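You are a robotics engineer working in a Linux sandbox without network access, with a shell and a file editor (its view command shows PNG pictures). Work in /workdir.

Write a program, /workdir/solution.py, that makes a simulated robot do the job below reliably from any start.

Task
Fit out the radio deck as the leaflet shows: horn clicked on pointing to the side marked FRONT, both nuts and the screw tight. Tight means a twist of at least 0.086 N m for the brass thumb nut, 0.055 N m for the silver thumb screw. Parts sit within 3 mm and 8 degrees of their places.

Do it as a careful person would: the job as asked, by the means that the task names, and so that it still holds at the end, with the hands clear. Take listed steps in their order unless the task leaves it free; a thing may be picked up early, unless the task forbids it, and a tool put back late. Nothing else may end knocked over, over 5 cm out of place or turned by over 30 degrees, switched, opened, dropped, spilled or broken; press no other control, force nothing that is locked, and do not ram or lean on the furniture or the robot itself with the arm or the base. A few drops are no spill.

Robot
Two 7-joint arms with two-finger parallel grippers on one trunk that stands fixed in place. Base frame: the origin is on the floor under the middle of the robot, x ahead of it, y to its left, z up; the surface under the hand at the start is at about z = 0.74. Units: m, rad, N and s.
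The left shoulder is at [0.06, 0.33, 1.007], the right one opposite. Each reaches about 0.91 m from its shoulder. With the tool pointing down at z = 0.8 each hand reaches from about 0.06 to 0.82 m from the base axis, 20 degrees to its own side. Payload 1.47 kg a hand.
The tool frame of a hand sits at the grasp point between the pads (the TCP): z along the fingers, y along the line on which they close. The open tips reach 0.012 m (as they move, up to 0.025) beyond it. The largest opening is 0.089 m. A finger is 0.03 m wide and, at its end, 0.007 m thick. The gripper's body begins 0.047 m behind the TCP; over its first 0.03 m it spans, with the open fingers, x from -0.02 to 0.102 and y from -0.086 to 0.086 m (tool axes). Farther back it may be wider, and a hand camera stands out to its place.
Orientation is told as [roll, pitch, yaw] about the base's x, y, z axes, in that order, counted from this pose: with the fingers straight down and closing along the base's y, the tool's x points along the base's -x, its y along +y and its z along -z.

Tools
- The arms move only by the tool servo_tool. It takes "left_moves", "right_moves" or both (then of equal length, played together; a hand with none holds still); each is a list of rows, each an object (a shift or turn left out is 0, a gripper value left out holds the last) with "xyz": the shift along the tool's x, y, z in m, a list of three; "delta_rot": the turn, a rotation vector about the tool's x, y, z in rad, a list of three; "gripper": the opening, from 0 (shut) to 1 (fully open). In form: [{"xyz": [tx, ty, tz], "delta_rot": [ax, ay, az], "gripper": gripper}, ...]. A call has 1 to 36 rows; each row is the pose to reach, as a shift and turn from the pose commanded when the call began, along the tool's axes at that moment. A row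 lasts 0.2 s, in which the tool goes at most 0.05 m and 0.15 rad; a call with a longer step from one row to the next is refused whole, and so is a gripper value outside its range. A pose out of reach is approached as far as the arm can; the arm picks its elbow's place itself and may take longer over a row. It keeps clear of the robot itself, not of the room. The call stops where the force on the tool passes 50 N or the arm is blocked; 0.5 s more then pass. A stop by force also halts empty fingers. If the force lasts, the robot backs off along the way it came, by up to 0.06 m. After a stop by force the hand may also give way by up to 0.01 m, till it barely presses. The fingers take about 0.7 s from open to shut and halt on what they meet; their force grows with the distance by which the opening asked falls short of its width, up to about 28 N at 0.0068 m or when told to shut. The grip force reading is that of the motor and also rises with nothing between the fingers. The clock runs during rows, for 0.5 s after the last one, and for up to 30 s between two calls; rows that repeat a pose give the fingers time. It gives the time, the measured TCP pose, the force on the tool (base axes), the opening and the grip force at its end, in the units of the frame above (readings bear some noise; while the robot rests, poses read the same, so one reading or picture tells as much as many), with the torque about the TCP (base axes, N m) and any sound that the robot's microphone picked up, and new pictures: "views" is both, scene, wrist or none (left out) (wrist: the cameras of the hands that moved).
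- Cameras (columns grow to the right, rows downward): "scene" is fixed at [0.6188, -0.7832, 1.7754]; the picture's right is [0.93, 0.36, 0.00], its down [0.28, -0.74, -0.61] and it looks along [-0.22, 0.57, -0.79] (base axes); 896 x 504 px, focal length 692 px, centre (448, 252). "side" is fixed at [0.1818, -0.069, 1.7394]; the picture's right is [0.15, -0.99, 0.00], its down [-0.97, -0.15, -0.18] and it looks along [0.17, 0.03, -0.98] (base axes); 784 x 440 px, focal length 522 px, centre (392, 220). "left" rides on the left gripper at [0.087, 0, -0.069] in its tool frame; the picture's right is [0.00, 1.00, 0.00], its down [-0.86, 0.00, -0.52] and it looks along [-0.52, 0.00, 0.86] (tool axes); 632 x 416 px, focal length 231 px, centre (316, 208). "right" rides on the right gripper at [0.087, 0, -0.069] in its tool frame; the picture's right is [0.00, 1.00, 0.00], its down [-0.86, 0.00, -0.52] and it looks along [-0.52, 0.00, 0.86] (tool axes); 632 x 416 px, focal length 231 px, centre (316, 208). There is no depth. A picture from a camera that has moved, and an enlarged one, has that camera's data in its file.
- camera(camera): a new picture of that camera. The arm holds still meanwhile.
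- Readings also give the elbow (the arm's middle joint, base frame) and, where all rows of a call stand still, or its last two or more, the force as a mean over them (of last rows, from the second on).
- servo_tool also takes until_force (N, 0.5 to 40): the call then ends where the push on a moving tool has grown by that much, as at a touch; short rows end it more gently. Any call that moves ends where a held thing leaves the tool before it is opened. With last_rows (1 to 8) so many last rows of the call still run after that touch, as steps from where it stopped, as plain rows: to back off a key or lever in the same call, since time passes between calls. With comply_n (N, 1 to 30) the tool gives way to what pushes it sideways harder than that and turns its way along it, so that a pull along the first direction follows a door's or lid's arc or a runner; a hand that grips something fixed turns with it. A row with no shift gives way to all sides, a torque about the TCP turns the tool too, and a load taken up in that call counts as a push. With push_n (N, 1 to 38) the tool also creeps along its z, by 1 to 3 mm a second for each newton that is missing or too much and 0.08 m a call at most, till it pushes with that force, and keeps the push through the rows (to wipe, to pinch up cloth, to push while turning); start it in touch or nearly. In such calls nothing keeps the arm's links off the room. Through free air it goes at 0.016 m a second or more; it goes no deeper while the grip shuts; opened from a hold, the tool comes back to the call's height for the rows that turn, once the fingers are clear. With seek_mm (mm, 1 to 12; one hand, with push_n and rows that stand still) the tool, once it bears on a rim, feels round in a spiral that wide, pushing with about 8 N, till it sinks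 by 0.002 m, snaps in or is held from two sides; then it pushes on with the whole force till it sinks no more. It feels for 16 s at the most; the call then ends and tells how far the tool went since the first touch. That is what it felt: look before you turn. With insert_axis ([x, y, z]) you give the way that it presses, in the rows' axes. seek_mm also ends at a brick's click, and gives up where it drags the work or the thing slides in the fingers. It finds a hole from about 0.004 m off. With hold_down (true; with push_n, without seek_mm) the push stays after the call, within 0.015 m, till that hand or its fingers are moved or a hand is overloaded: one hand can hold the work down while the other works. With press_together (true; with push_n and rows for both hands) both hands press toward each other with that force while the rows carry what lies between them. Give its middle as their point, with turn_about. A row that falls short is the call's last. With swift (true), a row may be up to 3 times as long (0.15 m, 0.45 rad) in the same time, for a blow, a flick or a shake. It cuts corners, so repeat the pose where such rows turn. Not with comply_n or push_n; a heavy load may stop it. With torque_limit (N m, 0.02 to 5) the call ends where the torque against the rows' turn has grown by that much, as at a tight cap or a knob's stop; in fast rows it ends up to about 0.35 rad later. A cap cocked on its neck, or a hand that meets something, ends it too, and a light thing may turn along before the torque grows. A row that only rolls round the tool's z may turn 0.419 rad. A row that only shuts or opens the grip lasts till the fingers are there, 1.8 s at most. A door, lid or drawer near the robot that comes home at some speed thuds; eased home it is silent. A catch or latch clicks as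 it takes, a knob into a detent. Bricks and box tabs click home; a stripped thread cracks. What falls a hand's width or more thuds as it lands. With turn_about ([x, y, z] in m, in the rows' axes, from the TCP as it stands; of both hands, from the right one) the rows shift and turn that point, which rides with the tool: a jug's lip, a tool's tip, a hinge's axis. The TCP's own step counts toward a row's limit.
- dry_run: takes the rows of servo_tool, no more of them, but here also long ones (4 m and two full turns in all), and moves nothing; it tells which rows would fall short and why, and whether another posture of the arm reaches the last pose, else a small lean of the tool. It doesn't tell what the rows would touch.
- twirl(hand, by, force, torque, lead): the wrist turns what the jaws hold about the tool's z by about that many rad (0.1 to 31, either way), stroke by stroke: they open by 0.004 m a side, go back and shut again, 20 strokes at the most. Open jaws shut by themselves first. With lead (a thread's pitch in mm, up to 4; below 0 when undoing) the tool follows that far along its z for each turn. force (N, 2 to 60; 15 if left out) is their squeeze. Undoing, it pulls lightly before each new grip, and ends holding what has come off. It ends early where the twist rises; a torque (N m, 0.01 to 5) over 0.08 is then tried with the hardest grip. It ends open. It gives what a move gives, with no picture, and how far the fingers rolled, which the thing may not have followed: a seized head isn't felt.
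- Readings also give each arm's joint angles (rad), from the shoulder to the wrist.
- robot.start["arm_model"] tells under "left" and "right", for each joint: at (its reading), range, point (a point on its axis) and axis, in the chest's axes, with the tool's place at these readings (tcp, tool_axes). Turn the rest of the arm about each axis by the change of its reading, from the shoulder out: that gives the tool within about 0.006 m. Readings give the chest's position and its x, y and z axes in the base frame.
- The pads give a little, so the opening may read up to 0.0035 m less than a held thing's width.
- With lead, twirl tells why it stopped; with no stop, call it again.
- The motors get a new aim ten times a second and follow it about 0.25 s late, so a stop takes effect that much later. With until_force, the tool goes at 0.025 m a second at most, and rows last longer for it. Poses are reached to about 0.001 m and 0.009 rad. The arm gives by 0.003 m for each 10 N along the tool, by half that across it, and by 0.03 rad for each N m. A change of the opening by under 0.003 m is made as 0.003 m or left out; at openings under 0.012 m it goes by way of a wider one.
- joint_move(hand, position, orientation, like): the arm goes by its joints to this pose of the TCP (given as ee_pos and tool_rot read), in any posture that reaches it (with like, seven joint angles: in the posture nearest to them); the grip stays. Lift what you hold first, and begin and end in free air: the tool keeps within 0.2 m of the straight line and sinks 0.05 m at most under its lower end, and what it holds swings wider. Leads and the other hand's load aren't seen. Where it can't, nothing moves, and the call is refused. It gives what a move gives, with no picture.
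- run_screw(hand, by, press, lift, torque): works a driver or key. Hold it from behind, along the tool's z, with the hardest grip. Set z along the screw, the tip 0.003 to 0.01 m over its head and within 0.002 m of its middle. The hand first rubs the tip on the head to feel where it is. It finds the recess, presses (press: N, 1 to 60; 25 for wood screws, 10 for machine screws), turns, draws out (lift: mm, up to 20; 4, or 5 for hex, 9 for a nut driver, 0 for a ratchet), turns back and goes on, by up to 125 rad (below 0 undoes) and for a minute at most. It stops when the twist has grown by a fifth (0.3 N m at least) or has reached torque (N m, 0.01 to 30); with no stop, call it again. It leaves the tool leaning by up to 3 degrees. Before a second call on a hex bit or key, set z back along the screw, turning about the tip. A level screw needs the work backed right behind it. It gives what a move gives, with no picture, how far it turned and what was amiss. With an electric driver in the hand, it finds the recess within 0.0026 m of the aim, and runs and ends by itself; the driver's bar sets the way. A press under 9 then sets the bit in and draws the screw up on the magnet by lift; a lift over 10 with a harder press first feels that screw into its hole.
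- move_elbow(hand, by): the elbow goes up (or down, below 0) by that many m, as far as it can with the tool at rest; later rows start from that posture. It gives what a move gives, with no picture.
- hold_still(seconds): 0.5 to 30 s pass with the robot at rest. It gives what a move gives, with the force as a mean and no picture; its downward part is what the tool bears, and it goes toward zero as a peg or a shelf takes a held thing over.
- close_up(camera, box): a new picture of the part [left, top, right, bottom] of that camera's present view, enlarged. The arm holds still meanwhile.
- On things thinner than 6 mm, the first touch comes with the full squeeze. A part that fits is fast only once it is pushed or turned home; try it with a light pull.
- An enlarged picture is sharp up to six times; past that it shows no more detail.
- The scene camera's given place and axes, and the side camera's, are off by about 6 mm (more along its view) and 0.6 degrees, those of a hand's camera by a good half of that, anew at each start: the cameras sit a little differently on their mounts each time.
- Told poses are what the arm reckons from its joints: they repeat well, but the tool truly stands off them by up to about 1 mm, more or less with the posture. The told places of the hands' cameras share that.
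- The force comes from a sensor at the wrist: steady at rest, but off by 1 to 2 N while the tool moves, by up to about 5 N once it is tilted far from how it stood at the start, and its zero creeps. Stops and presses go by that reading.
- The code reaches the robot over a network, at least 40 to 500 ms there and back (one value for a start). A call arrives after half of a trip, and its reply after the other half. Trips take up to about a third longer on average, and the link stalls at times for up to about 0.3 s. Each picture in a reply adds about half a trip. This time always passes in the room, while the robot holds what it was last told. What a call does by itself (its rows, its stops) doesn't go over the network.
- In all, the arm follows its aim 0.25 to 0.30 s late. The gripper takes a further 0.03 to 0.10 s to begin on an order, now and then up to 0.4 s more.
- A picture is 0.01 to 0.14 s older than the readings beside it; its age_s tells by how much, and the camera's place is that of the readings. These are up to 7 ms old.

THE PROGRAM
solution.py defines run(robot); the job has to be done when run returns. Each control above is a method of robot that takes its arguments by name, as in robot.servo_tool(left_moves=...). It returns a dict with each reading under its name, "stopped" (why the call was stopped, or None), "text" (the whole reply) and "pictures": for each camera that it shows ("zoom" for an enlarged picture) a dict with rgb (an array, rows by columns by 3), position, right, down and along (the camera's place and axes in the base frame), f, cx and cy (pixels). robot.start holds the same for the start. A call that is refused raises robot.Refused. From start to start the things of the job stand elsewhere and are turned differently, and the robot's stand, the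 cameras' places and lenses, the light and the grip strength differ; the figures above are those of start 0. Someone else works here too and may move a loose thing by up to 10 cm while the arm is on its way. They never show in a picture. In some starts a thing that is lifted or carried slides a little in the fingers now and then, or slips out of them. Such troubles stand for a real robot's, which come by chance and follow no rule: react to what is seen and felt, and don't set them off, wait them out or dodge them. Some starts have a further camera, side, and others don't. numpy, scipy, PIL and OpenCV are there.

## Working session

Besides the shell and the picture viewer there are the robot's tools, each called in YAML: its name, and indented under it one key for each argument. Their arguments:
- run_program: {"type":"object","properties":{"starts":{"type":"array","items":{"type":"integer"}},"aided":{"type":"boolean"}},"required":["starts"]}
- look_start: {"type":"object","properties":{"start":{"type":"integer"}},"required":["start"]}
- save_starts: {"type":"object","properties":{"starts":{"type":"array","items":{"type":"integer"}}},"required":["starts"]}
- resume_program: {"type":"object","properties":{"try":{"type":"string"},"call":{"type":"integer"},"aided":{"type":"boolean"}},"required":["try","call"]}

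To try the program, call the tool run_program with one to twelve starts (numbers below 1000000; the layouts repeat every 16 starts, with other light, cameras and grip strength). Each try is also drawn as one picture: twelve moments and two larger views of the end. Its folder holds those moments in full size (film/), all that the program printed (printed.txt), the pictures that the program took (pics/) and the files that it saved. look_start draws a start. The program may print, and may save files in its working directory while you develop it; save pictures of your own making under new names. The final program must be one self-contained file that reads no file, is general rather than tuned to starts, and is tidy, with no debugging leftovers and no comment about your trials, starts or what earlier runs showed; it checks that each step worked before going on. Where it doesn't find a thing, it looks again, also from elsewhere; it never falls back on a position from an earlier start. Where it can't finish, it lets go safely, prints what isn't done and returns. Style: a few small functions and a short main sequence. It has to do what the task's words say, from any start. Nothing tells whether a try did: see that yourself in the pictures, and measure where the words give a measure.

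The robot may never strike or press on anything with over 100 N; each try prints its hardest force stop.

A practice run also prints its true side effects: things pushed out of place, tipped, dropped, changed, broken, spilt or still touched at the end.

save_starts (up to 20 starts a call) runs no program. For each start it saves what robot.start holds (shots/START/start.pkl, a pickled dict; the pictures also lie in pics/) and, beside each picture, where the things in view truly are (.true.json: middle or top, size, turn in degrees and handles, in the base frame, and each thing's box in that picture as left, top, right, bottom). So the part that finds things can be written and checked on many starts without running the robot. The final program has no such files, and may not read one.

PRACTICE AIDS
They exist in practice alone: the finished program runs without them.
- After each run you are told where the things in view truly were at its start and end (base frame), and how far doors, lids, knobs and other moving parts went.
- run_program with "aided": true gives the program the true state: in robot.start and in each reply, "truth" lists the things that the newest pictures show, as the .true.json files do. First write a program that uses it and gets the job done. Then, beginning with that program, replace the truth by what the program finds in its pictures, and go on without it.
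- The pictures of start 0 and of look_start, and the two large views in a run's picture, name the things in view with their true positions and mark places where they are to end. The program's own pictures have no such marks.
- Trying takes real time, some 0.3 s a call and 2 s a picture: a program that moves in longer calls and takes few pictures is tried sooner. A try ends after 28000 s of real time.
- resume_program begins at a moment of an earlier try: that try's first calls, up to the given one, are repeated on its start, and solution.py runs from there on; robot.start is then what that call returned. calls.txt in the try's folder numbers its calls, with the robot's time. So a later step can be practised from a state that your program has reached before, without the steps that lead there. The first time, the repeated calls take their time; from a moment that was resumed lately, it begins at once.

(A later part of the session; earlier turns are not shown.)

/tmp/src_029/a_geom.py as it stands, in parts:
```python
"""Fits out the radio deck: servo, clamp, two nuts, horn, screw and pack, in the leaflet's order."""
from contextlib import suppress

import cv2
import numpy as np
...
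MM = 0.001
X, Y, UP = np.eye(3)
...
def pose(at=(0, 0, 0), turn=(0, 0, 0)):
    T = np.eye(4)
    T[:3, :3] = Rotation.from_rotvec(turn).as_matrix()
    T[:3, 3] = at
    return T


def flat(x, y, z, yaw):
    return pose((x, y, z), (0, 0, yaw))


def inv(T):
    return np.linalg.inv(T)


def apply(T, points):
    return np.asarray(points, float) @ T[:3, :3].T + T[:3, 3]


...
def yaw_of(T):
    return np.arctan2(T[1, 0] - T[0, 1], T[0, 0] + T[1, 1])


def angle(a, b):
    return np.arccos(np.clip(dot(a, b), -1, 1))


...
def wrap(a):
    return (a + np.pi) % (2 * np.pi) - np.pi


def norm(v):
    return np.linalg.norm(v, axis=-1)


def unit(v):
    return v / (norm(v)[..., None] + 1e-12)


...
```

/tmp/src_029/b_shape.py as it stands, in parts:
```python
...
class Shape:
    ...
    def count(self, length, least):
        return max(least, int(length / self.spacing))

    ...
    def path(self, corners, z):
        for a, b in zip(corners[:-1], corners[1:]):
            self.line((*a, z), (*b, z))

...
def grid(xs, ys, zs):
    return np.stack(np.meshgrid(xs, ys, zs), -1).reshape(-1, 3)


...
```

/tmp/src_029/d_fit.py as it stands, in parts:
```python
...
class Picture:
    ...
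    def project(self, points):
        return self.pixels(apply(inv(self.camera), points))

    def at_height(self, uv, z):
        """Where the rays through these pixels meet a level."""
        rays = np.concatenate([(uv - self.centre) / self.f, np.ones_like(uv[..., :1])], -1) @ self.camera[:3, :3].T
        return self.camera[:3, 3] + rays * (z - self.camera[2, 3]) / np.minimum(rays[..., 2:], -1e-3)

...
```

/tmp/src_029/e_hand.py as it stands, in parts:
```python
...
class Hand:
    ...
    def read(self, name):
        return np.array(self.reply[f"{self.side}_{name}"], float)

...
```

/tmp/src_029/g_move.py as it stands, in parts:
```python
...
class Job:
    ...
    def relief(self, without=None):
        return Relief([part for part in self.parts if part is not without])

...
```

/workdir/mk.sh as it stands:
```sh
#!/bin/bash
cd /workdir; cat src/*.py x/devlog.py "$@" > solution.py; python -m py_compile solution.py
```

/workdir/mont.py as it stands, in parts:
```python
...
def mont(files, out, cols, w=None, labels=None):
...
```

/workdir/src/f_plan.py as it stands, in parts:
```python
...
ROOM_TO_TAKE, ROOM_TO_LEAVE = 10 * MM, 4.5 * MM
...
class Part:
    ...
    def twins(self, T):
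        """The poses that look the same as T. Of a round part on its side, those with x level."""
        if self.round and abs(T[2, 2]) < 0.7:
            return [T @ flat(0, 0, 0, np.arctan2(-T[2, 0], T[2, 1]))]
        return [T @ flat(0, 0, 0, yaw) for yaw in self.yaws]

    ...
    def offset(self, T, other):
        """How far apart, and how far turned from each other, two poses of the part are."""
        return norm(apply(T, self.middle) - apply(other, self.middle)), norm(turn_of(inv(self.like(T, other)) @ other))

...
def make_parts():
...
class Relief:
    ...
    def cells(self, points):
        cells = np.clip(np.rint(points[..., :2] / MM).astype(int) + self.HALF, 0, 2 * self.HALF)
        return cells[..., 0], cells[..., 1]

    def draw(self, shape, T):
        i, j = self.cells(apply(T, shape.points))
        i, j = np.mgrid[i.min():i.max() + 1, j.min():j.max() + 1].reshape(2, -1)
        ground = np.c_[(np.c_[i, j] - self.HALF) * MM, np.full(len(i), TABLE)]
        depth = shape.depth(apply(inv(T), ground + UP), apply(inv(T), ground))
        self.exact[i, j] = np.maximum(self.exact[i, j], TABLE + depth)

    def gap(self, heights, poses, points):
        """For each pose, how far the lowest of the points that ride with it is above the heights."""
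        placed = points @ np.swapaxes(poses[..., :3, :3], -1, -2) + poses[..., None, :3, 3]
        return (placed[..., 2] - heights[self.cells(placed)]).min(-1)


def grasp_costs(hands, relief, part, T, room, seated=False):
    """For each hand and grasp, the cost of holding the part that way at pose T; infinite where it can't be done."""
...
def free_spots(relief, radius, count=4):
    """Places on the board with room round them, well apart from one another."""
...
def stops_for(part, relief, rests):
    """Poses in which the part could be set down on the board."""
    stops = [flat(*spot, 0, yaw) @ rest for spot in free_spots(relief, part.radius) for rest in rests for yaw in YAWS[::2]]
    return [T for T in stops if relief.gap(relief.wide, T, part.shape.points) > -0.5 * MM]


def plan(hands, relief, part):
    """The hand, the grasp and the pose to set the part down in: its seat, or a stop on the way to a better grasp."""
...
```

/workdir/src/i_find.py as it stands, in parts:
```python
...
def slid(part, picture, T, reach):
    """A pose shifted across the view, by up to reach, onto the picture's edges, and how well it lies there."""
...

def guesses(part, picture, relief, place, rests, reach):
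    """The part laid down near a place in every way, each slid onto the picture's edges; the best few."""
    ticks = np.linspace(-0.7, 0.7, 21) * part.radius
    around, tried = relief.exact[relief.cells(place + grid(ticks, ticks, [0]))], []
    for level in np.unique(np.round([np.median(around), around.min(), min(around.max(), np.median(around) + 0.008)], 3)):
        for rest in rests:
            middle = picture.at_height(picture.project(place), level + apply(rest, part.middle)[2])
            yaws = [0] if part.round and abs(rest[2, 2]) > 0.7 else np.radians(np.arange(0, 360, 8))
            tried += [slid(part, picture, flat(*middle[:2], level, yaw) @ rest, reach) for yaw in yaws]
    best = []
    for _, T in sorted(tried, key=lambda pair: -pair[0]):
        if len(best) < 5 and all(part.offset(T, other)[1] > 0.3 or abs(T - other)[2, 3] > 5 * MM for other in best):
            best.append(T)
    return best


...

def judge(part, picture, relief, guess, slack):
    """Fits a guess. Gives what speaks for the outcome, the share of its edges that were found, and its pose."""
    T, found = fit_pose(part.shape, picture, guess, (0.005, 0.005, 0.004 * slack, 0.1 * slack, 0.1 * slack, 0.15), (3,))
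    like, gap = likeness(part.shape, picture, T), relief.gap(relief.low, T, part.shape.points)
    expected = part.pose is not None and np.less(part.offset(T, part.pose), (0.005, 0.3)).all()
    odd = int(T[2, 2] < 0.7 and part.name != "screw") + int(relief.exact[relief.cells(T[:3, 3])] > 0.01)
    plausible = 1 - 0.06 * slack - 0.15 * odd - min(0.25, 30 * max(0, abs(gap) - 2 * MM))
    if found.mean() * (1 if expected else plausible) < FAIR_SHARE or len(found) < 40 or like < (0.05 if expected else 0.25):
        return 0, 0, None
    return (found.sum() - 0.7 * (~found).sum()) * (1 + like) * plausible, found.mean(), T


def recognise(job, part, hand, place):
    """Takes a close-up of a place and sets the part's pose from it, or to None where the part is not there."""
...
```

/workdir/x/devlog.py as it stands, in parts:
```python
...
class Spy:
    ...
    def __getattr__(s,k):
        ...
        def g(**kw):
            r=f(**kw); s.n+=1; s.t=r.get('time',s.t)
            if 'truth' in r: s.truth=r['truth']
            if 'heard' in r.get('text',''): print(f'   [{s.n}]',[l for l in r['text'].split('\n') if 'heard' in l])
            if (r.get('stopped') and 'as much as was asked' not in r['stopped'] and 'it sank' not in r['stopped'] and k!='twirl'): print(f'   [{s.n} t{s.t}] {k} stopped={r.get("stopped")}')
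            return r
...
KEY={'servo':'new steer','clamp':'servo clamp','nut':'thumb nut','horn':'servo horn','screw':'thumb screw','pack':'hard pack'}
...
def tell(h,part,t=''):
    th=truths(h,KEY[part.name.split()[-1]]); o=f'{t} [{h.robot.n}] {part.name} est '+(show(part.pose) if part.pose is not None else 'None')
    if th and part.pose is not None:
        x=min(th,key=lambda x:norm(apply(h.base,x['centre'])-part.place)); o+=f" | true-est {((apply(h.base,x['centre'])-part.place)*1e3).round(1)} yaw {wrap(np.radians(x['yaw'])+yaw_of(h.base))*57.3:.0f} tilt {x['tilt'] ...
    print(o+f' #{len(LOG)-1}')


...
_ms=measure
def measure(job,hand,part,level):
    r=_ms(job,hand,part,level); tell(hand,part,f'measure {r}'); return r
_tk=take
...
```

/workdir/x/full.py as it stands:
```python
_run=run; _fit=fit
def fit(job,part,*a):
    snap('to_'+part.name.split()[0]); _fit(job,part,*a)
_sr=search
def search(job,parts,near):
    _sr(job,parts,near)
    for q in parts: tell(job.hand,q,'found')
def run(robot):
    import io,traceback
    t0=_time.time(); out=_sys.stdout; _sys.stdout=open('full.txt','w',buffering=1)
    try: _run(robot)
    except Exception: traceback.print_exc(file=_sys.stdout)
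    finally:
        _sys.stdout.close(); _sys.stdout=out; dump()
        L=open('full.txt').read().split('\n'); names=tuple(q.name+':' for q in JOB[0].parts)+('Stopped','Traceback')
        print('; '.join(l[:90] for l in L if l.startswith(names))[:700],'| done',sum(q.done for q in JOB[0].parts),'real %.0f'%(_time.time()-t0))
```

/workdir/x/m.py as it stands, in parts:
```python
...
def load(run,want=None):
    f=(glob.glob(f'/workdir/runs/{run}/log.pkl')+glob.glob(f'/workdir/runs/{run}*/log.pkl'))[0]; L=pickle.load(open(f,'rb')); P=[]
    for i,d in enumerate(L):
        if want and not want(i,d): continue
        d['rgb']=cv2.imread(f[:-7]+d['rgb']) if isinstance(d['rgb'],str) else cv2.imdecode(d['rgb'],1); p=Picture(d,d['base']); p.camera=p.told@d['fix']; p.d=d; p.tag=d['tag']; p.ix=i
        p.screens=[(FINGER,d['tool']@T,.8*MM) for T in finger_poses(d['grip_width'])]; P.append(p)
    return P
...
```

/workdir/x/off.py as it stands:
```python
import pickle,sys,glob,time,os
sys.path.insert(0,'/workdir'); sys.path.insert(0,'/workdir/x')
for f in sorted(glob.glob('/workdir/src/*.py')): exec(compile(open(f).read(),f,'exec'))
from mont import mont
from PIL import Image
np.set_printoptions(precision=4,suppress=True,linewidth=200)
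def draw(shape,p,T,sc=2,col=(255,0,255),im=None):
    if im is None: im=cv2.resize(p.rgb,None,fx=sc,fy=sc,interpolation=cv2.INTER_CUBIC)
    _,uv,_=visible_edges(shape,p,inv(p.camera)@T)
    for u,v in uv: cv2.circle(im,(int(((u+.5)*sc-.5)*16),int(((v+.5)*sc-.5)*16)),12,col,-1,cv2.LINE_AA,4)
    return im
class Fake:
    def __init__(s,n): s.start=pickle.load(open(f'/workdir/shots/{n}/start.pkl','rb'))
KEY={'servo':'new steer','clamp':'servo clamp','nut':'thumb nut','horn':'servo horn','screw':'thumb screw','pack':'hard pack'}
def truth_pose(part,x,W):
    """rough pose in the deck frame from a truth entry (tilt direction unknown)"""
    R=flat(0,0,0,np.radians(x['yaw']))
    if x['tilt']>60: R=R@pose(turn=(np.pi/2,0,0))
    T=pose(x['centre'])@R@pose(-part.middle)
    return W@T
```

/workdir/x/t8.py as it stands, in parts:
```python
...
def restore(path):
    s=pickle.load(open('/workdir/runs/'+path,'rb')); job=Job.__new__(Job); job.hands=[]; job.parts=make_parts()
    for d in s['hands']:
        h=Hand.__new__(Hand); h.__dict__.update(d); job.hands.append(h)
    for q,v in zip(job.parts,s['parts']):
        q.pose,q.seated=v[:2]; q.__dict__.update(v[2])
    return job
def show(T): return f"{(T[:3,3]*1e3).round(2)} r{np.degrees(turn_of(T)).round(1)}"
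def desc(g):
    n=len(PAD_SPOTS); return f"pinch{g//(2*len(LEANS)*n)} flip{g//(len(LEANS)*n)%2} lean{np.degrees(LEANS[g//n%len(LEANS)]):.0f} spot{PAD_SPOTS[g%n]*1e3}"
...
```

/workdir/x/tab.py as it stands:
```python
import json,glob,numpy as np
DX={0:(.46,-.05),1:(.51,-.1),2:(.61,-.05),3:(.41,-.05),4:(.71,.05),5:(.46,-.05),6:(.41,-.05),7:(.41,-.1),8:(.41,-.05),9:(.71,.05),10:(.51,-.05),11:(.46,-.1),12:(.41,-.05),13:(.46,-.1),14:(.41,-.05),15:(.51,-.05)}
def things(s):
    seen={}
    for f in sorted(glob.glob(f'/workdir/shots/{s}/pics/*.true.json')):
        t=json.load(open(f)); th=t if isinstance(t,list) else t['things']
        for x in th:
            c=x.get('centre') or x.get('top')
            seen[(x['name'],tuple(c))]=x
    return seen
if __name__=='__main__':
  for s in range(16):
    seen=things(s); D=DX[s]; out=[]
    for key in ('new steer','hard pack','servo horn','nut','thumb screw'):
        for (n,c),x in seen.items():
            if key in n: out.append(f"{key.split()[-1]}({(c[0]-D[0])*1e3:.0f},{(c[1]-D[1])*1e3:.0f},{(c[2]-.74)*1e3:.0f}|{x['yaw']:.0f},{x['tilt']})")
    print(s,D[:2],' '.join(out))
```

```bash
cd /workdir && grep -n "_ms=measure" -A2 x/*.py | head; python - <<'EOF'
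def sub(f,a,b):
    s=open(f).read(); assert s.count(a)==1,(f,a,s.count(a)); open(f,'w').write(s.replace(a,b))
sub('x/devlog.py','''    r=_ms(job,hand,part,level); tell(hand,part,f'measure {r}'); return r''','''    r=_ms(job,hand,part,level); old=part.pose; part.pose=r; tell(hand,part,'measure'); part.pose=old; return r''')
sub('x/devlog.py','''and 'it sank' not in r['stopped'] and k!='twirl')''','''and 'it sank' not in r['stopped'] and 'torque grew' not in r['stopped'] and k!='twirl')''')
EOF
python x/m.py 029_start11:15:24:25:26:30:35:36:38:39:40:69:70 x 4 480 && echo ok
```

```text
x/devlog.py:89:_ms=measure
x/devlog.py-90-def measure(job,hand,part,level):
x/devlog.py-91-    r=_ms(job,hand,part,level); tell(hand,part,f'measure {r}'); return r
ok
```

View /workdir/v/a.png

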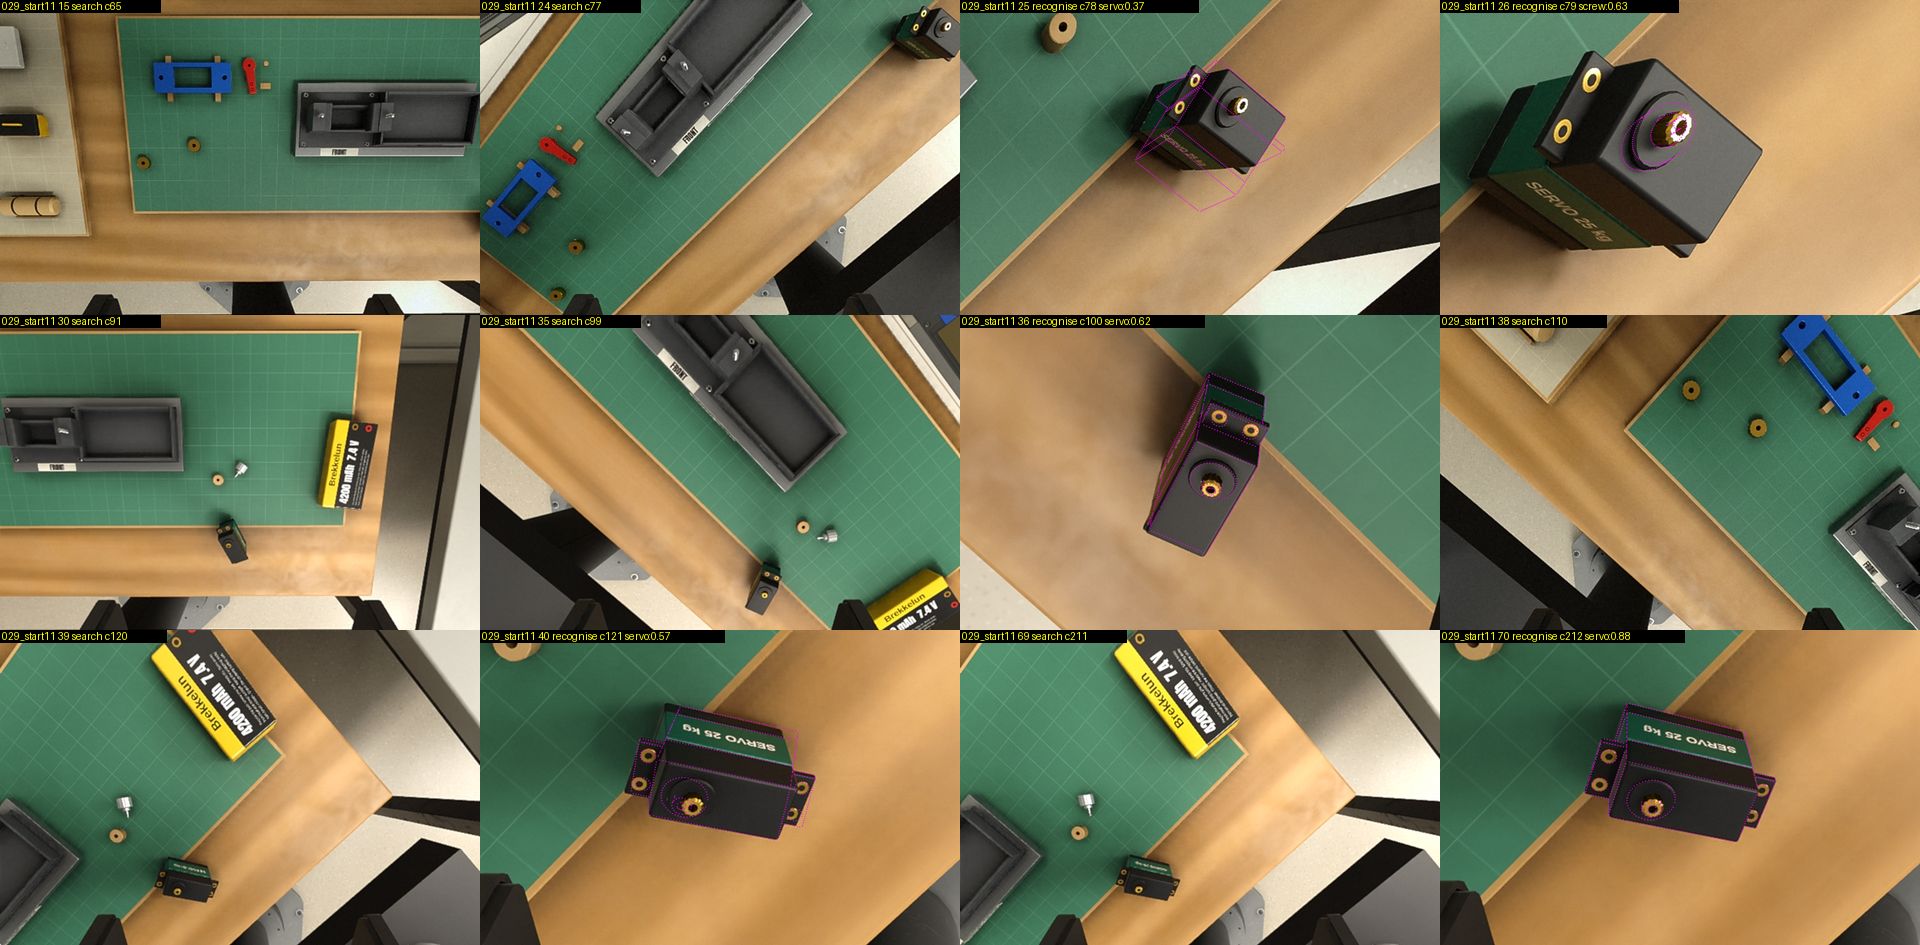

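```bash
cd /workdir && cat > x/t10.py <<'EOF'
"""t10.py runs-glob mode(tilted|all|absent) : offline recognise on logged close-ups"""
exec(open('/workdir/x/m.py').read().split("if __name__")[0])
class FH:
    def __init__(s,p): s.p=p
    def picture(s,*a): return s.p
def tr(p,key):
    th=p.d['truth']; th=th if isinstance(th,list) else th['things']
    return [t for t in th if key in t['name']]
def one(run):
    out=[]; ims=[]; lab=[]
    for p in load(run,lambda i,d:d['tag']=='recognise' and d['fits'] and d['truth'] is not None):
        name=p.d['fits'][0][0]; job=Job.__new__(Job); job.parts=make_parts()
        for q,(n,T,s) in zip(job.parts,p.d['parts']): q.pose=T
        part=[q for q in job.parts if q.name==name][0]; part.pose=None
        if len(sys.argv)>3 and name.split()[-1] not in sys.argv[3].split(','): continue
        ts=tr(p,KEY[name.split()[-1]]); t=min(ts,key=lambda t:norm(p.project(apply(p.d['base'],t['centre']))-p.size/2)) if ts else None
        c=apply(p.d['base'],t['centre']) if t else None
        there=t is not None and norm(p.project(c)-p.size/2)<110
        kind='absent' if not there else 'tilted' if 3<t['tilt']<75 else 'plain'
        if kind not in sys.argv[2].split(','): continue
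        place=p.at_height(p.size/2,part.middle[2])
        t0=time.time(); recognise(job,part,FH(p),place); dt=time.time()-t0
        if part.pose is None: o='NONE'; im=cv2.resize(p.rgb,None,fx=2,fy=2)
        else:
            T=inv(p.d['base'])@part.pose; im=draw(part.shape,p,part.pose)
            o=f"e{((part.place-c)*1e3).round(0)} yaw{np.degrees(wrap(yaw_of(T)-np.radians(t['yaw']))):.0f} tilt{np.degrees(angle(T[:3,2],UP)):.0f}/{t['tilt']}" if t else 'FALSE'
        out.append(f"{run} #{p.ix} {name} {kind} {o} {dt:.1f}s"); ims.append(Image.fromarray(im).resize((480,316))); lab.append(f'{run} {p.ix} {o}')
    return out,ims,lab
if __name__=='__main__':
    import multiprocessing as mp
    cv2.setNumThreads(1)
    runs=sorted(os.path.basename(os.path.dirname(f)) for g in sys.argv[1].split(',') for f in glob.glob(f'/workdir/runs/{g}/log.pkl'))
    R=mp.Pool(2).map(one,runs,1)
    print('\n'.join(o for r in R for o in r[0]))
    ims=[i for r in R for i in r[1]][:24]
    if ims: mont(ims,'/workdir/v/a.png',4,480,labels=[l for r in R for l in r[2]][:24])
EOF
export OMP_NUM_THREADS=1 OPENBLAS_NUM_THREADS=1; time python x/t10.py '029_*' tilted
```

```text
029_start0 #18 servo tilted e[2. 2. 1.] yaw0 tilt14/15 7.5s
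029_start0 #29 servo tilted e[2. 2. 1.] yaw0 tilt14/15 8.6s
029_start0 #37 servo tilted e[ 1. -1.  0.] yaw0 tilt14/15 4.1s
029_start1 #113 horn tilted e[-0.  1.  1.] yaw1 tilt5/5 2.3s
029_start10 #18 horn tilted e[1. 0. 0.] yaw-1 tilt0/6 5.7s
029_start10 #31 pack tilted e[1. 4. 0.] yaw-1 tilt14/14 9.3s
029_start11 #17 horn tilted e[1. 1. 0.] yaw0 tilt5/5 2.1s
029_start11 #25 servo tilted NONE 7.5s
029_start11 #32 servo tilted NONE 9.4s
029_start11 #36 servo tilted NONE 10.6s
029_start11 #40 servo tilted NONE 9.2s
029_start11 #43 servo tilted NONE 9.3s
029_start11 #46 servo tilted NONE 9.1s
029_start11 #48 servo tilted NONE 10.8s
029_start11 #50 servo tilted NONE 8.2s
029_start11 #56 servo tilted NONE 8.6s
029_start11 #58 servo tilted NONE 11.4s
029_start11 #61 servo tilted NONE 9.6s
029_start11 #64 servo tilted NONE 7.4s
029_start11 #67 servo tilted NONE 9.2s
029_start11 #70 servo tilted NONE 8.0s
029_start11 #71 servo tilted NONE 8.3s
029_start2 #16 pack tilted e[-1.  1.  2.] yaw1 tilt9/8 2.7s
029_start3 #16 pack tilted e[ 2.  2. -0.] yaw-0 tilt7/8 7.5s
029_start3 #34 pack tilted e[ 2.  1. -1.] yaw-0 tilt8/8 9.2s
029_start4 #91 horn tilted e[-1.  0. -1.] yaw1 tilt6/5 2.1s
029_start5 #18 horn tilted e[-1.  2.  2.] yaw-0 tilt10/19 2.6s
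029_start6 #16 pack tilted e[-0. -1.  1.] yaw-0 tilt9/8 2.9s
029_start8 #16 pack tilted NONE 7.6s
029_start8 #28 pack tilted NONE 10.0s
029_start8 #30 pack tilted e[ 0. -0.  0.] yaw-1 tilt7/8 3.1s
real	2m48.269s
user	4m11.331s
sys	0m2.938s
```

```bash
cd /workdir && python - <<'EOF'
s=open('src/i_find.py').read()
a=s.index('def guesses'); b=s.index('def judge')
s=s[:a]+'''def grounds(part, relief, place):
    """The planes that the part may lie on near a place: the level ones, and ramps up whatever step is there."""
    ticks = np.linspace(-0.9, 0.9, 21) * part.radius
    offsets = grid(ticks, ticks, [0])
    around = relief.exact[relief.cells(place + offsets)]
    around = np.minimum(around, np.median(around) + 0.01)
    levels = [pose(z * UP) for z in np.unique(np.round(np.percentile(around, [0, 50, 100]), 3))]
    tip = unit(np.cross((around - around.mean()) @ offsets, UP))
    return levels, [pose((around.min() + around.max()) / 2 * UP, steep * tip) for steep in (0.15, 0.3) if len(levels) > 1]


def guesses(part, picture, place, planes, rests, reach):
    """The part laid down near a place in every way, each slid onto the picture's edges; the best few."""
    tried, best = [], []
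    for plane, rest in product(planes, rests):
        for yaw in [0] if part.round and abs(rest[2, 2]) > 0.7 else np.radians(np.arange(0, 360, 8)):
            T = plane @ flat(0, 0, 0, yaw) @ rest
            middle = apply(T, part.middle)
            tried.append(slid(part, picture, pose(picture.at_height(picture.project(place), middle[2]) - middle) @ T, reach))
    for _, T in sorted(tried, key=lambda pair: -pair[0]):
        if len(best) < 5 and all(part.offset(T, other)[1] > 0.3 or abs(T - other)[2, 3] > 5 * MM for other in best):
            best.append(T)
    return best


def trials(part, picture, relief, place, reach):
    """Batches of guesses, from the likely to the unlikely."""
    if part.pose is not None:
        yield [slid(part, picture, part.pose, reach)[1]]
    levels, ramps = grounds(part, relief, place)
    usual = 2 if part.name == "screw" else 1
    for planes, rests in ((levels, part.rests[:usual]), (ramps, part.rests[:usual]), (levels, part.rests[usual:])):
        yield guesses(part, picture, place, planes, rests, reach)


'''+s[b:]
open('src/i_find.py','w').write(s)
s=open('src/a_geom.py').read()
s=s.replace('from contextlib import suppress\n','from contextlib import suppress\nfrom itertools import product\n')
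open('src/a_geom.py','w').write(s)
EOF
export OMP_NUM_THREADS=1 OPENBLAS_NUM_THREADS=1; time python x/t10.py '029_*' tilted
```

```text
029_start0 #18 servo tilted e[2. 2. 1.] yaw0 tilt14/15 11.4s
029_start0 #29 servo tilted e[2. 2. 1.] yaw1 tilt15/15 12.7s
029_start0 #37 servo tilted e[ 1. -1.  0.] yaw0 tilt14/15 5.0s
029_start1 #113 horn tilted e[-0.  1.  1.] yaw1 tilt5/5 2.4s
029_start10 #18 horn tilted e[1. 0. 0.] yaw-1 tilt0/6 8.2s
029_start10 #31 pack tilted e[1. 4. 0.] yaw-1 tilt14/14 13.8s
029_start11 #17 horn tilted e[1. 0. 0.] yaw0 tilt4/5 2.3s
029_start11 #25 servo tilted NONE 10.6s
029_start11 #32 servo tilted e[-0. -0. -0.] yaw-1 tilt19/19 7.5s
029_start11 #36 servo tilted e[-0. -1. -0.] yaw-1 tilt18/19 14.9s
029_start11 #40 servo tilted e[-0. -1. -0.] yaw-1 tilt19/19 7.6s
029_start11 #43 servo tilted e[-0. -0. -0.] yaw-1 tilt19/19 9.5s
029_start11 #46 servo tilted e[-0. -1. -0.] yaw-1 tilt19/19 6.3s
029_start11 #48 servo tilted e[-0. -1. -0.] yaw-1 tilt19/19 8.6s
029_start11 #50 servo tilted NONE 11.7s
029_start11 #56 servo tilted NONE 10.8s
029_start11 #58 servo tilted e[-0. -1. -0.] yaw-1 tilt18/19 8.5s
029_start11 #61 servo tilted e[-0. -0. -0.] yaw-1 tilt19/19 9.5s
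029_start11 #64 servo tilted e[-0. -1. -0.] yaw-1 tilt19/19 6.5s
029_start11 #67 servo tilted NONE 12.7s
029_start11 #70 servo tilted e[-0. -1. -0.] yaw-1 tilt19/19 6.1s
029_start11 #71 servo tilted e[ 1. -2.  1.] yaw-1 tilt15/19 4.0s
029_start2 #16 pack tilted e[-1.  1.  2.] yaw1 tilt9/8 2.7s
029_start3 #16 pack tilted e[1. 2. 1.] yaw2 tilt9/8 9.3s
029_start3 #34 pack tilted e[ 2.  1. -1.] yaw-0 tilt8/8 12.0s
029_start4 #91 horn tilted e[-1.  0. -1.] yaw1 tilt6/5 2.4s
029_start5 #18 horn tilted e[-1.  2.  2.] yaw-0 tilt10/19 2.7s
029_start6 #16 pack tilted e[ 0. -1.  0.] yaw0 tilt8/8 13.0s
029_start8 #16 pack tilted NONE 9.7s
029_start8 #28 pack tilted NONE 13.7s
029_start8 #30 pack tilted e[-1.  1.  0.] yaw-1 tilt8/8 3.2s
real	2m54.464s
user	4m47.522s
sys	0m3.151s
```

```bash
cd /workdir && python x/m.py 029_start8:16:28:30,029_start5:18,029_start10:18,029_start11:50:56:71 x 4 480 && echo ok
```

```text
ok
```

View /workdir/v/a.png

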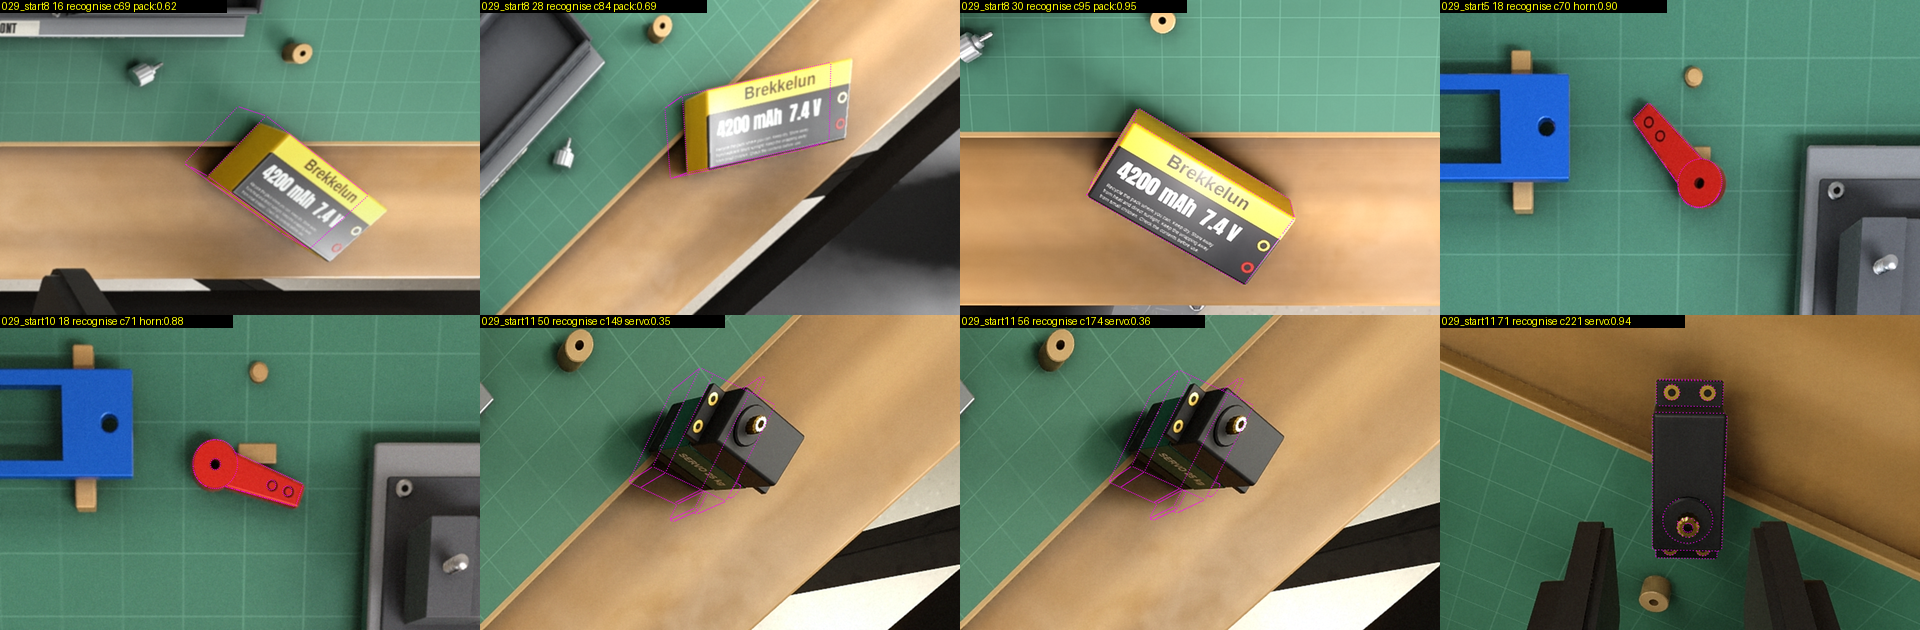

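```bash
cd /workdir && ./mk.sh x/full.py && cat > x/q2.py <<'EOF'
exec(open('/workdir/x/t8.py').read().split("if __name__=='__main__' and sys.argv[0].endswith('t8")[0])
for s in (2,9,11):
    job=restore(f'029_start{s}/snap_to_horn.pkl')
    for p in job.parts[:4]: p.pose=flat(*p.pose[:2,3],p.home,yaw_of(p.pose))
    for part in job.parts[4:]:
        for k in range(4):
            h,g,goal,seat=plan(job.hands,job.relief(without=part),part); print(s,part.name,h.side,desc(g),seat); part.pose=goal
            if seat: break
        part.pose[2,3]=part.home
EOF
python x/q2.py
```

```text
2 horn left pinch0 flip0 lean0 spot[0.  3.2] True
Traceback (most recent call last):
  File "/workdir/x/q2.py", line 7, in <module>
    h,g,goal,seat=plan(job.hands,job.relief(without=part),part); print(s,part.name,h.side,desc(g),seat); part.pose=goal
                  ~~~~^^^^^^^^^^^^^^^^^^^^^^^^^^^^^^^^^^^^^^^^^
  File "/workdir/src/f_plan.py", line 204, in plan
    raise Trouble("no hand has a clear way to take it")
Trouble: no hand has a clear way to take it
```

```bash
cd /workdir && cat > x/q2.py <<'EOF'
exec(open('/workdir/x/t8.py').read().split("if __name__=='__main__' and sys.argv[0].endswith('t8")[0])
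for s in (2,9,11):
    job=restore(f'029_start{s}/snap_to_horn.pkl')
    for p in job.parts[:4]: p.pose=flat(*p.pose[:2,3],p.home,yaw_of(p.pose))
    horn,part=job.parts[4:6]; horn.pose=flat(*horn.seat[:2,3],horn.home,0); part.seat[:2,3]=horn.seat[:2,3]
    relief=job.relief(without=part); print(s,show(part.pose),show(job.hands[0].base))
    here=np.array([grasp_costs(job.hands,relief,part,T,ROOM_TO_TAKE) for T in part.twins(part.pose)])
    ahead=np.array([grasp_costs(job.hands,relief,part,T,ROOM_TO_LEAVE,True) for T in part.twins(part.seat)])
    print(here.min(),ahead.min(),np.isfinite(here).sum(),np.isfinite(ahead).sum(), relief.gap(relief.low,part.pose,part.shape.points))
    stops=stops_for(part,relief,part.rests[1:]); print(len(stops),[ (x*1e3).round() for x in free_spots(relief,part.radius)])
    there=np.array([grasp_costs(job.hands,relief,part,T,ROOM_TO_TAKE) for T in stops])
    print('there',there.min(),np.isfinite(there).sum(),'there+best',(there+ahead.min(0)).min(), 'here+there',(there+here.min(0)).min())
    for g in np.flatnonzero(np.isfinite(there.min((0,1))+ahead.min((0,1)))): print('  ',desc(g),there.min((0,1))[g],ahead.min((0,1))[g])
EOF
python x/q2.py
```

```text
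2 [-19.4  -50.28  17.34] r[   0.6 -127.  -127. ] [ -52.09 -611.09 -749.52] r[-0.1  0.  89.7]
1.7809826842746976 0.2852697753248767 4 3266 0.0
96 [array([141.,   0.]), array([-141.,   -5.]), array([126.,  70.]), array([ 0., 75.])]
there 0.39428181974447996 4337 there+best 5.5008818393797725 here+there inf
   pinch0 flip1 lean-45 spot[-9.   3.2] 3.442289252424045 2.0585925869557276
   pinch0 flip1 lean-45 spot[-11.    3.8] 3.350235794121837 2.204959480117279
   pinch0 flip1 lean-45 spot[-12.5   5. ] 3.3328906314425293 2.302895141027618
9 [141.09 -50.48  -0.26] r[-0.  -0.  -0.2] [  40.99 -711.87 -749.02] r[-0.1  0.2 89.3]
0.6085142627569017 0.43549046733904384 1454 1456 0.0
96 [array([141.,   0.]), array([-141.,   -5.]), array([126.,  70.]), array([  0., -75.])]
there 0.40048770375072573 3484 there+best 4.791414320091289 here+there inf
   pinch0 flip1 lean-55 spot[-9.   3.2] 1.8970372130397388 3.266351699859665
   pinch0 flip1 lean-45 spot[-9.   3.2] 2.696572772359631 2.094841547731658
   pinch0 flip1 lean-45 spot[-11.    3.8] 2.6029086259811463 2.69138876950326
   pinch0 flip1 lean-45 spot[-12.5   5. ] 2.584594625140924 2.786471520338722
11 [159.25 -45.98   6.24] r[ 35.9 105.6 105.6] [-103.65 -461.36 -749.86] r[-0.   0.2 89.9]
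1.2356790353284592 0.23582168099766326 37 3702 0.0
96 [array([141.,   0.]), array([-141.,   -5.]), array([126.,  70.]), array([  0., -75.])]
there 0.6160205400992878 5204 there+best 4.409671942204121 here+there 2.4489304394814386
   pinch0 flip1 lean-45 spot[-9.   3.2] 2.428903059652845 2.0282412453953276
   pinch0 flip1 lean-45 spot[-11.    3.8] 2.3367852617774725 2.072886680426649
   pinch0 flip1 lean-45 spot[-12.5   5. ] 2.318478753136122 2.1794079670969655
```

```bash
cd /workdir && grep -h "^found" runs/029_start2/full.txt | cut -c1-200; grep -H "^found.*screw" runs/029_start*/full.txt | cut -c1-170;  python x/tab.py; python x/m.py 029_start2 list,0,125
```

```text
found [85] servo est [-53.98  98.31  -0.36] r[  -0.     0.  -156.6] | true-est [ 0.2 -0.9 -0. ] yaw -157 tilt 0 #30
found [85] clamp est [-216.29   44.79    7.79] r[-0.   0.   0.2] | true-est [ 0.7 -1.  -0.5] yaw 0 tilt 0 #30
found [85] first nut est [-270.35  -45.65   -0.06] r[-0.  0. -0.] | true-est [ 1.1 -0.7 -0.7] yaw 0 tilt 0 #30
found [85] second nut est [-215.61  -45.6    -0.06] r[-0.   0.  -2.9] | true-est [ 1.3 -0.6 -0.7] yaw 0 tilt 0 #30
found [85] horn est [-135.12   62.06   -0.26] r[-0.  -0.   0.6] | true-est [ 0.4 -1.1  0.2] yaw 0 tilt 0 #30
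found [85] screw est [-19.4  -50.28  17.34] r[   0.6 -127.  -127. ] | true-est [204.2  11.8 -11.4] yaw 67 tilt 90 #30
found [85] pack est [  21.44 -131.33   -2.86] r[  5.7  -7.8 113.1] | true-est [ 0.5 -1.3 -0.5] yaw 113 tilt 8 #30
runs/029_start0/full.txt:found [100] screw est [204.01 -55.07   6.24] r[ 85.7 -32.4 -32.4] | true-est [-0.6  1.3 -0.2] yaw 138 tilt 90 #36
runs/029_start1/full.txt:found [100] screw est [140.17 -50.2   -0.26] r[-0.  0. -0.] | true-est [-0.6 -1.8  0.2] yaw -0 tilt 0 #37
runs/029_start10/full.txt:found [95] screw est [116.21 -29.13   6.24] r[76.8 55.9 55.9] | true-est [ 0.2 -2.9 -1.3] yaw 73 tilt 90 #32
runs/029_start11/full.txt:found [122] screw est [159.25 -45.98   6.24] r[ 35.9 105.6 105.6] | true-est [ 0.3 -0.9 -0.1] yaw -36 tilt 90 #41
runs/029_start2/full.txt:found [85] screw est [-19.4  -50.28  17.34] r[   0.6 -127.  -127. ] | true-est [204.2  11.8 -11.4] yaw 67 tilt 90 #30
runs/029_start3/full.txt:found [92] screw est [114.91 -52.25   6.24] r[80.9 46.8 46.8] | true-est [-1.9 -1.5 -0.2] yaw -119 tilt 90 #37
runs/029_start4/full.txt:found [81] screw est [162.04 -41.89   6.24] r[55.2 87.7 87.7] | true-est [ 0.8 -1.1  0.7] yaw -156 tilt 90 #24
runs/029_start5/full.txt:found [106] screw est [140.27 -49.58  -0.26] r[-0.   0.   2.9] | true-est [-0.2 -0.3  2. ] yaw -0 tilt 0 #38
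runs/029_start6/full.txt:found [94] screw est [209.73 -50.86   6.24] r[90.  -1.6 -1.6] | true-est [ 1.  -2.  -0.3] yaw -1 tilt 90 #33
runs/029_start7/full.txt:found [105] screw est [146.26 -75.04   6.24] r[   9.7 -122.6 -122.6] | true-est [ 0.1  0.5 -0.7] yaw -79 tilt 90 #38
runs/029_start8/full.txt:found [95] screw est [ 56.06 -55.36   6.24] r[ 80.7 -47.3 -47.3] | true-est [-0.5 -1.9 -0.6] yaw 24 tilt 90 #30
runs/029_start9/full.txt:found [83] screw est [141.09 -50.48  -0.26] r[-0.  -0.  -0.2] | true-est [-1.5  0.   0.6] yaw -0 tilt 0 #25
0 (0.46, -0.05) steer(-135,-97,26|-177,15) pack(90,-124,22|82,0) horn(51,135,14|-90,0) nut(-45,270,14|-90,0) nut(-46,199,14|91,0) screw(-62,-198,16|48,90)
1 (0.51, -0.1) steer(-141,239,22|7,0) pack(32,-297,22|30,0) horn(28,138,14|135,0) nut(-74,322,4|-149,0) nut(-45,215,14|-90,0) screw(-50,-140,21|-90,0)
2 (0.61, -0.05) steer(98,54,32|113,0) pack(-134,-21,19|23,8) horn(51,135,14|-90,0) nut(-45,270,14|-90,0) nut(-45,215,14|-90,0) screw(-29,-184,16|-23,90)
3 (0.41, -0.05) steer(96,11,32|-99,0) pack(-139,-121,19|-179,8) horn(51,135,14|-90,0) nut(-43,245,14|96,0) nut(-45,215,14|-90,0) screw(-58,-122,16|151,90)
4 (0.71, 0.05) steer(87,-121,32|39,0) pack(-24,-267,22|0,0) horn(51,135,14|-90,0) nut(-45,270,14|-90,0) nut(-37,160,14|0,0) screw(-38,-171,16|114,90)
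5 (0.46, -0.05) steer(49,298,32|154,0) pack(-91,-224,22|-52,0) horn(38,139,15|133,19) nut(-161,293,4|130,0) nut(-45,215,14|-90,0) screw(-50,-140,21|-90,0)
6 (0.41, -0.05) steer(-104,-151,32|-167,0) pack(-144,5,18|-112,8) horn(32,134,14|66,0) nut(-152,289,4|131,0) nut(-45,215,14|-90,0) screw(-61,-209,16|-91,90)
7 (0.41, -0.1) steer(-159,-26,22|131,0) pack(-17,-295,22|150,0) horn(51,135,14|-90,0) nut(-45,270,14|-90,0) nut(-45,215,14|-90,0) screw(-65,-145,16|-169,90)
8 (0.41, -0.05) steer(-92,91,32|149,0) pack(-140,-154,18|-122,8) horn(51,135,14|-90,0) nut(-39,297,14|-56,0) nut(-45,215,14|-90,0) screw(-61,-47,16|-66,90)
9 (0.71, 0.05) steer(-106,10,32|170,0) pack(30,-251,22|136,0) horn(51,135,14|-90,0) nut(-45,270,14|-90,0) nut(-64,194,14|170,0) screw(-50,-140,21|-90,0)
10 (0.51, -0.05) steer(-155,258,22|-77,0) pack(65,-303,22|158,14) horn(31,139,14|-18,6) nut(-34,253,14|-147,0) nut(-47,173,14|114,0) screw(-33,-125,16|-17,90)
11 (0.46, -0.1) steer(-124,-157,28|-155,19) pack(-35,-290,22|-6,0) horn(48,152,14|-81,5) nut(-47,279,14|14,0) nut(-27,218,14|-18,0) screw(-40,-165,16|-126,90)
12 (0.41, -0.05) steer(70,287,32|-178,0) pack(-89,-238,22|171,0) horn(19,132,14|162,5) nut(-143,291,4|-77,0) nut(-45,215,14|-90,0) screw(-24,-174,16|46,90)
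13 (0.46, -0.1) steer(-158,178,22|98,0) pack(-28,-247,22|-88,0) horn(51,135,14|-90,0) nut(-58,270,14|1,0) nut(-53,156,14|-166,0) screw(-71,-76,16|140,90)
14 (0.41, -0.05) steer(-161,232,22|-173,0) pack(-114,-56,22|83,20) horn(35,134,14|154,0) nut(-33,277,14|-63,0) nut(-34,150,14|164,0) screw(-50,-161,16|121,90)
15 (0.51, -0.05) steer(-161,-134,22|-126,0) pack(53,-226,22|-69,0) horn(20,138,14|-124,5) nut(-51,285,14|-100,0) nut(-45,215,14|-90,0) screw(-63,-80,16|-10,90)
0:fit_fingers@11 1:find_deck@12 2:find_deck@13 3:calibrate@18 4:fit_fingers@22 5:calibrate@23 6:fit_fingers@27 7:calibrate@28 8:calibrate@32 9:calibrate@43 10:fit_fingers@47 11:calibrate@48 12:fit_fingers@52 13:calibrate@53 14:calibrate@57 15:search@67 16:recognise@68 17:recognise@69 18:recognise@70 19:recognise@71 20:recognise@72 21:recognise@73 22:recognise@74 23:recognise@75 24:recognise@76 25:recognise@77 26:search@81 27:recognise@82 28:recognise@83 29:recognise@84 30:recognise@85 31:recognise@90 32:see_held@95 33:see_held@100 34:see_deck@101 35:see_held@103 36:see_deck@104 37:see_held@106 38:see_deck@107 39:see_held@109 40:see_deck@110 41:see_held@112 42:see_deck@113 43:see_held@119 44:see_deck@122 45:measure@123 
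```

```bash
cd /workdir && export OMP_NUM_THREADS=1 OPENBLAS_NUM_THREADS=1; time python x/t10.py '029_*' absent,plain screw
```

```text
029_start0 #20 screw absent NONE 1.7s
029_start0 #21 screw absent NONE 4.2s
029_start0 #22 screw absent NONE 3.3s
029_start0 #23 screw absent NONE 4.7s
029_start0 #30 screw absent NONE 5.8s
029_start0 #31 screw absent NONE 5.7s
029_start0 #32 screw absent NONE 4.9s
029_start0 #33 screw absent NONE 3.4s
029_start0 #36 screw plain e[ 1. -1.  0.] yaw-180 tilt90/90 1.4s
029_start1 #19 screw absent NONE 4.6s
029_start1 #20 screw absent NONE 4.7s
029_start1 #21 screw absent NONE 4.8s
029_start1 #22 screw absent NONE 3.9s
029_start1 #26 screw absent NONE 5.2s
029_start1 #27 screw absent NONE 4.4s
029_start1 #28 screw absent NONE 4.1s
029_start1 #29 screw absent NONE 3.7s
029_start1 #32 screw plain NONE 2.8s
029_start1 #33 screw absent NONE 2.0s
029_start1 #34 screw absent NONE 2.0s
029_start1 #35 screw absent NONE 2.1s
029_start1 #37 screw plain e[ 1.  2. -0.] yaw0 tilt0/0 2.0s
029_start1 #127 screw plain e[ 1. -0. -1.] yaw1 tilt0/0 2.1s
029_start10 #19 screw absent NONE 3.9s
029_start10 #20 screw absent NONE 4.3s
029_start10 #21 screw absent NONE 5.0s
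029_start10 #22 screw absent NONE 3.8s
029_start10 #26 screw absent NONE 6.0s
029_start10 #27 screw absent NONE 6.6s
029_start10 #28 screw absent NONE 5.2s
029_start10 #29 screw absent NONE 4.2s
029_start10 #32 screw plain e[0. 3. 1.] yaw-1 tilt90/90 1.7s
029_start11 #18 screw absent NONE 3.5s
029_start11 #19 screw absent NONE 1.7s
029_start11 #20 screw absent NONE 4.6s
029_start11 #21 screw absent NONE 4.3s
029_start11 #26 screw absent NONE 2.2s
029_start11 #27 screw absent NONE 1.7s
029_start11 #28 screw absent NONE 3.4s
029_start11 #29 screw absent NONE 4.4s
029_start11 #34 screw plain e[-0.  1.  0.] yaw179 tilt90/90 1.4s
029_start2 #20 screw absent NONE 1.8s
029_start2 #21 screw absent NONE 1.7s
029_start2 #22 screw absent NONE 5.0s
029_start2 #23 screw absent NONE 4.3s
029_start2 #27 screw absent NONE 3.8s
029_start2 #28 screw absent NONE 5.5s
029_start2 #29 screw absent NONE 4.6s
029_start2 #30 screw absent NONE 4.6s
029_start3 #21 screw absent NONE 1.7s
029_start3 #22 screw absent NONE 2.0s
029_start3 #23 screw absent NONE 4.6s
029_start3 #24 screw absent NONE 1.8s
029_start3 #35 screw plain e[2. 1. 0.] yaw179 tilt90/90 1.7s
029_start4 #18 screw plain e[0. 0. 0.] yaw-88 tilt90/90 1.3s
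029_start4 #107 screw plain e[ 1. -0.  0.] yaw-1 tilt90/90 1.8s
029_start4 #110 screw plain e[-0.  1. -1.] yaw0 tilt90/90 1.5s
029_start4 #113 screw plain e[ 0.  1. -1.] yaw1 tilt90/90 1.5s
029_start4 #114 screw plain e[ 0.  1. -1.] yaw-0 tilt90/90 1.6s
029_start4 #115 screw plain e[ 0.  1. -1.] yaw1 tilt90/90 1.7s
029_start4 #118 screw plain e[-1.  1. -1.] yaw-0 tilt90/90 1.5s
029_start5 #19 screw absent NONE 3.5s
029_start5 #20 screw absent NONE 3.6s
029_start5 #21 screw absent NONE 1.3s
029_start5 #22 screw absent NONE 5.1s
029_start5 #27 screw absent NONE 6.4s
029_start5 #28 screw absent NONE 4.1s
029_start5 #29 screw absent NONE 3.5s
029_start5 #30 screw absent NONE 3.2s
029_start5 #33 screw absent NONE 1.7s
029_start5 #34 screw plain NONE 2.9s
029_start5 #35 screw absent NONE 2.0s
029_start5 #36 screw absent NONE 1.7s
029_start5 #38 screw plain e[ 0.  0. -2.] yaw0 tilt0/0 1.5s
029_start6 #19 screw absent NONE 4.4s
029_start6 #20 screw absent NONE 4.8s
029_start6 #21 screw absent NONE 2.0s
029_start6 #22 screw absent NONE 5.2s
029_start6 #27 screw absent NONE 4.4s
029_start6 #28 screw absent NONE 3.3s
029_start6 #29 screw absent NONE 3.9s
029_start6 #30 screw absent NONE 3.8s
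029_start6 #32 screw absent NONE 2.1s
029_start6 #33 screw plain e[-1.  2.  0.] yaw-1 tilt90/90 1.4s
029_start7 #19 screw absent NONE 4.3s
029_start7 #20 screw absent NONE 1.7s
029_start7 #21 screw absent NONE 2.0s
029_start7 #22 screw absent NONE 4.2s
029_start7 #27 screw absent NONE 3.7s
029_start7 #28 screw absent NONE 4.4s
029_start7 #29 screw absent NONE 2.0s
029_start7 #30 screw absent NONE 4.3s
029_start7 #33 screw plain NONE 3.5s
029_start7 #34 screw absent NONE 2.3s
029_start7 #35 screw absent NONE 2.0s
029_start7 #36 screw absent NONE 3.7s
029_start7 #38 screw plain e[-0. -1.  1.] yaw-92 tilt90/90 3.6s
029_start8 #20 screw plain e[ 0.  0. -0.] yaw-85 tilt90/90 1.8s
029_start9 #18 screw absent NONE 2.0s
029_start9 #19 screw plain e[-1. -0. -1.] yaw-0 tilt0/0 3.2s
real	3m18.072s
user	5m54.680s
sys	0m5.325s
```

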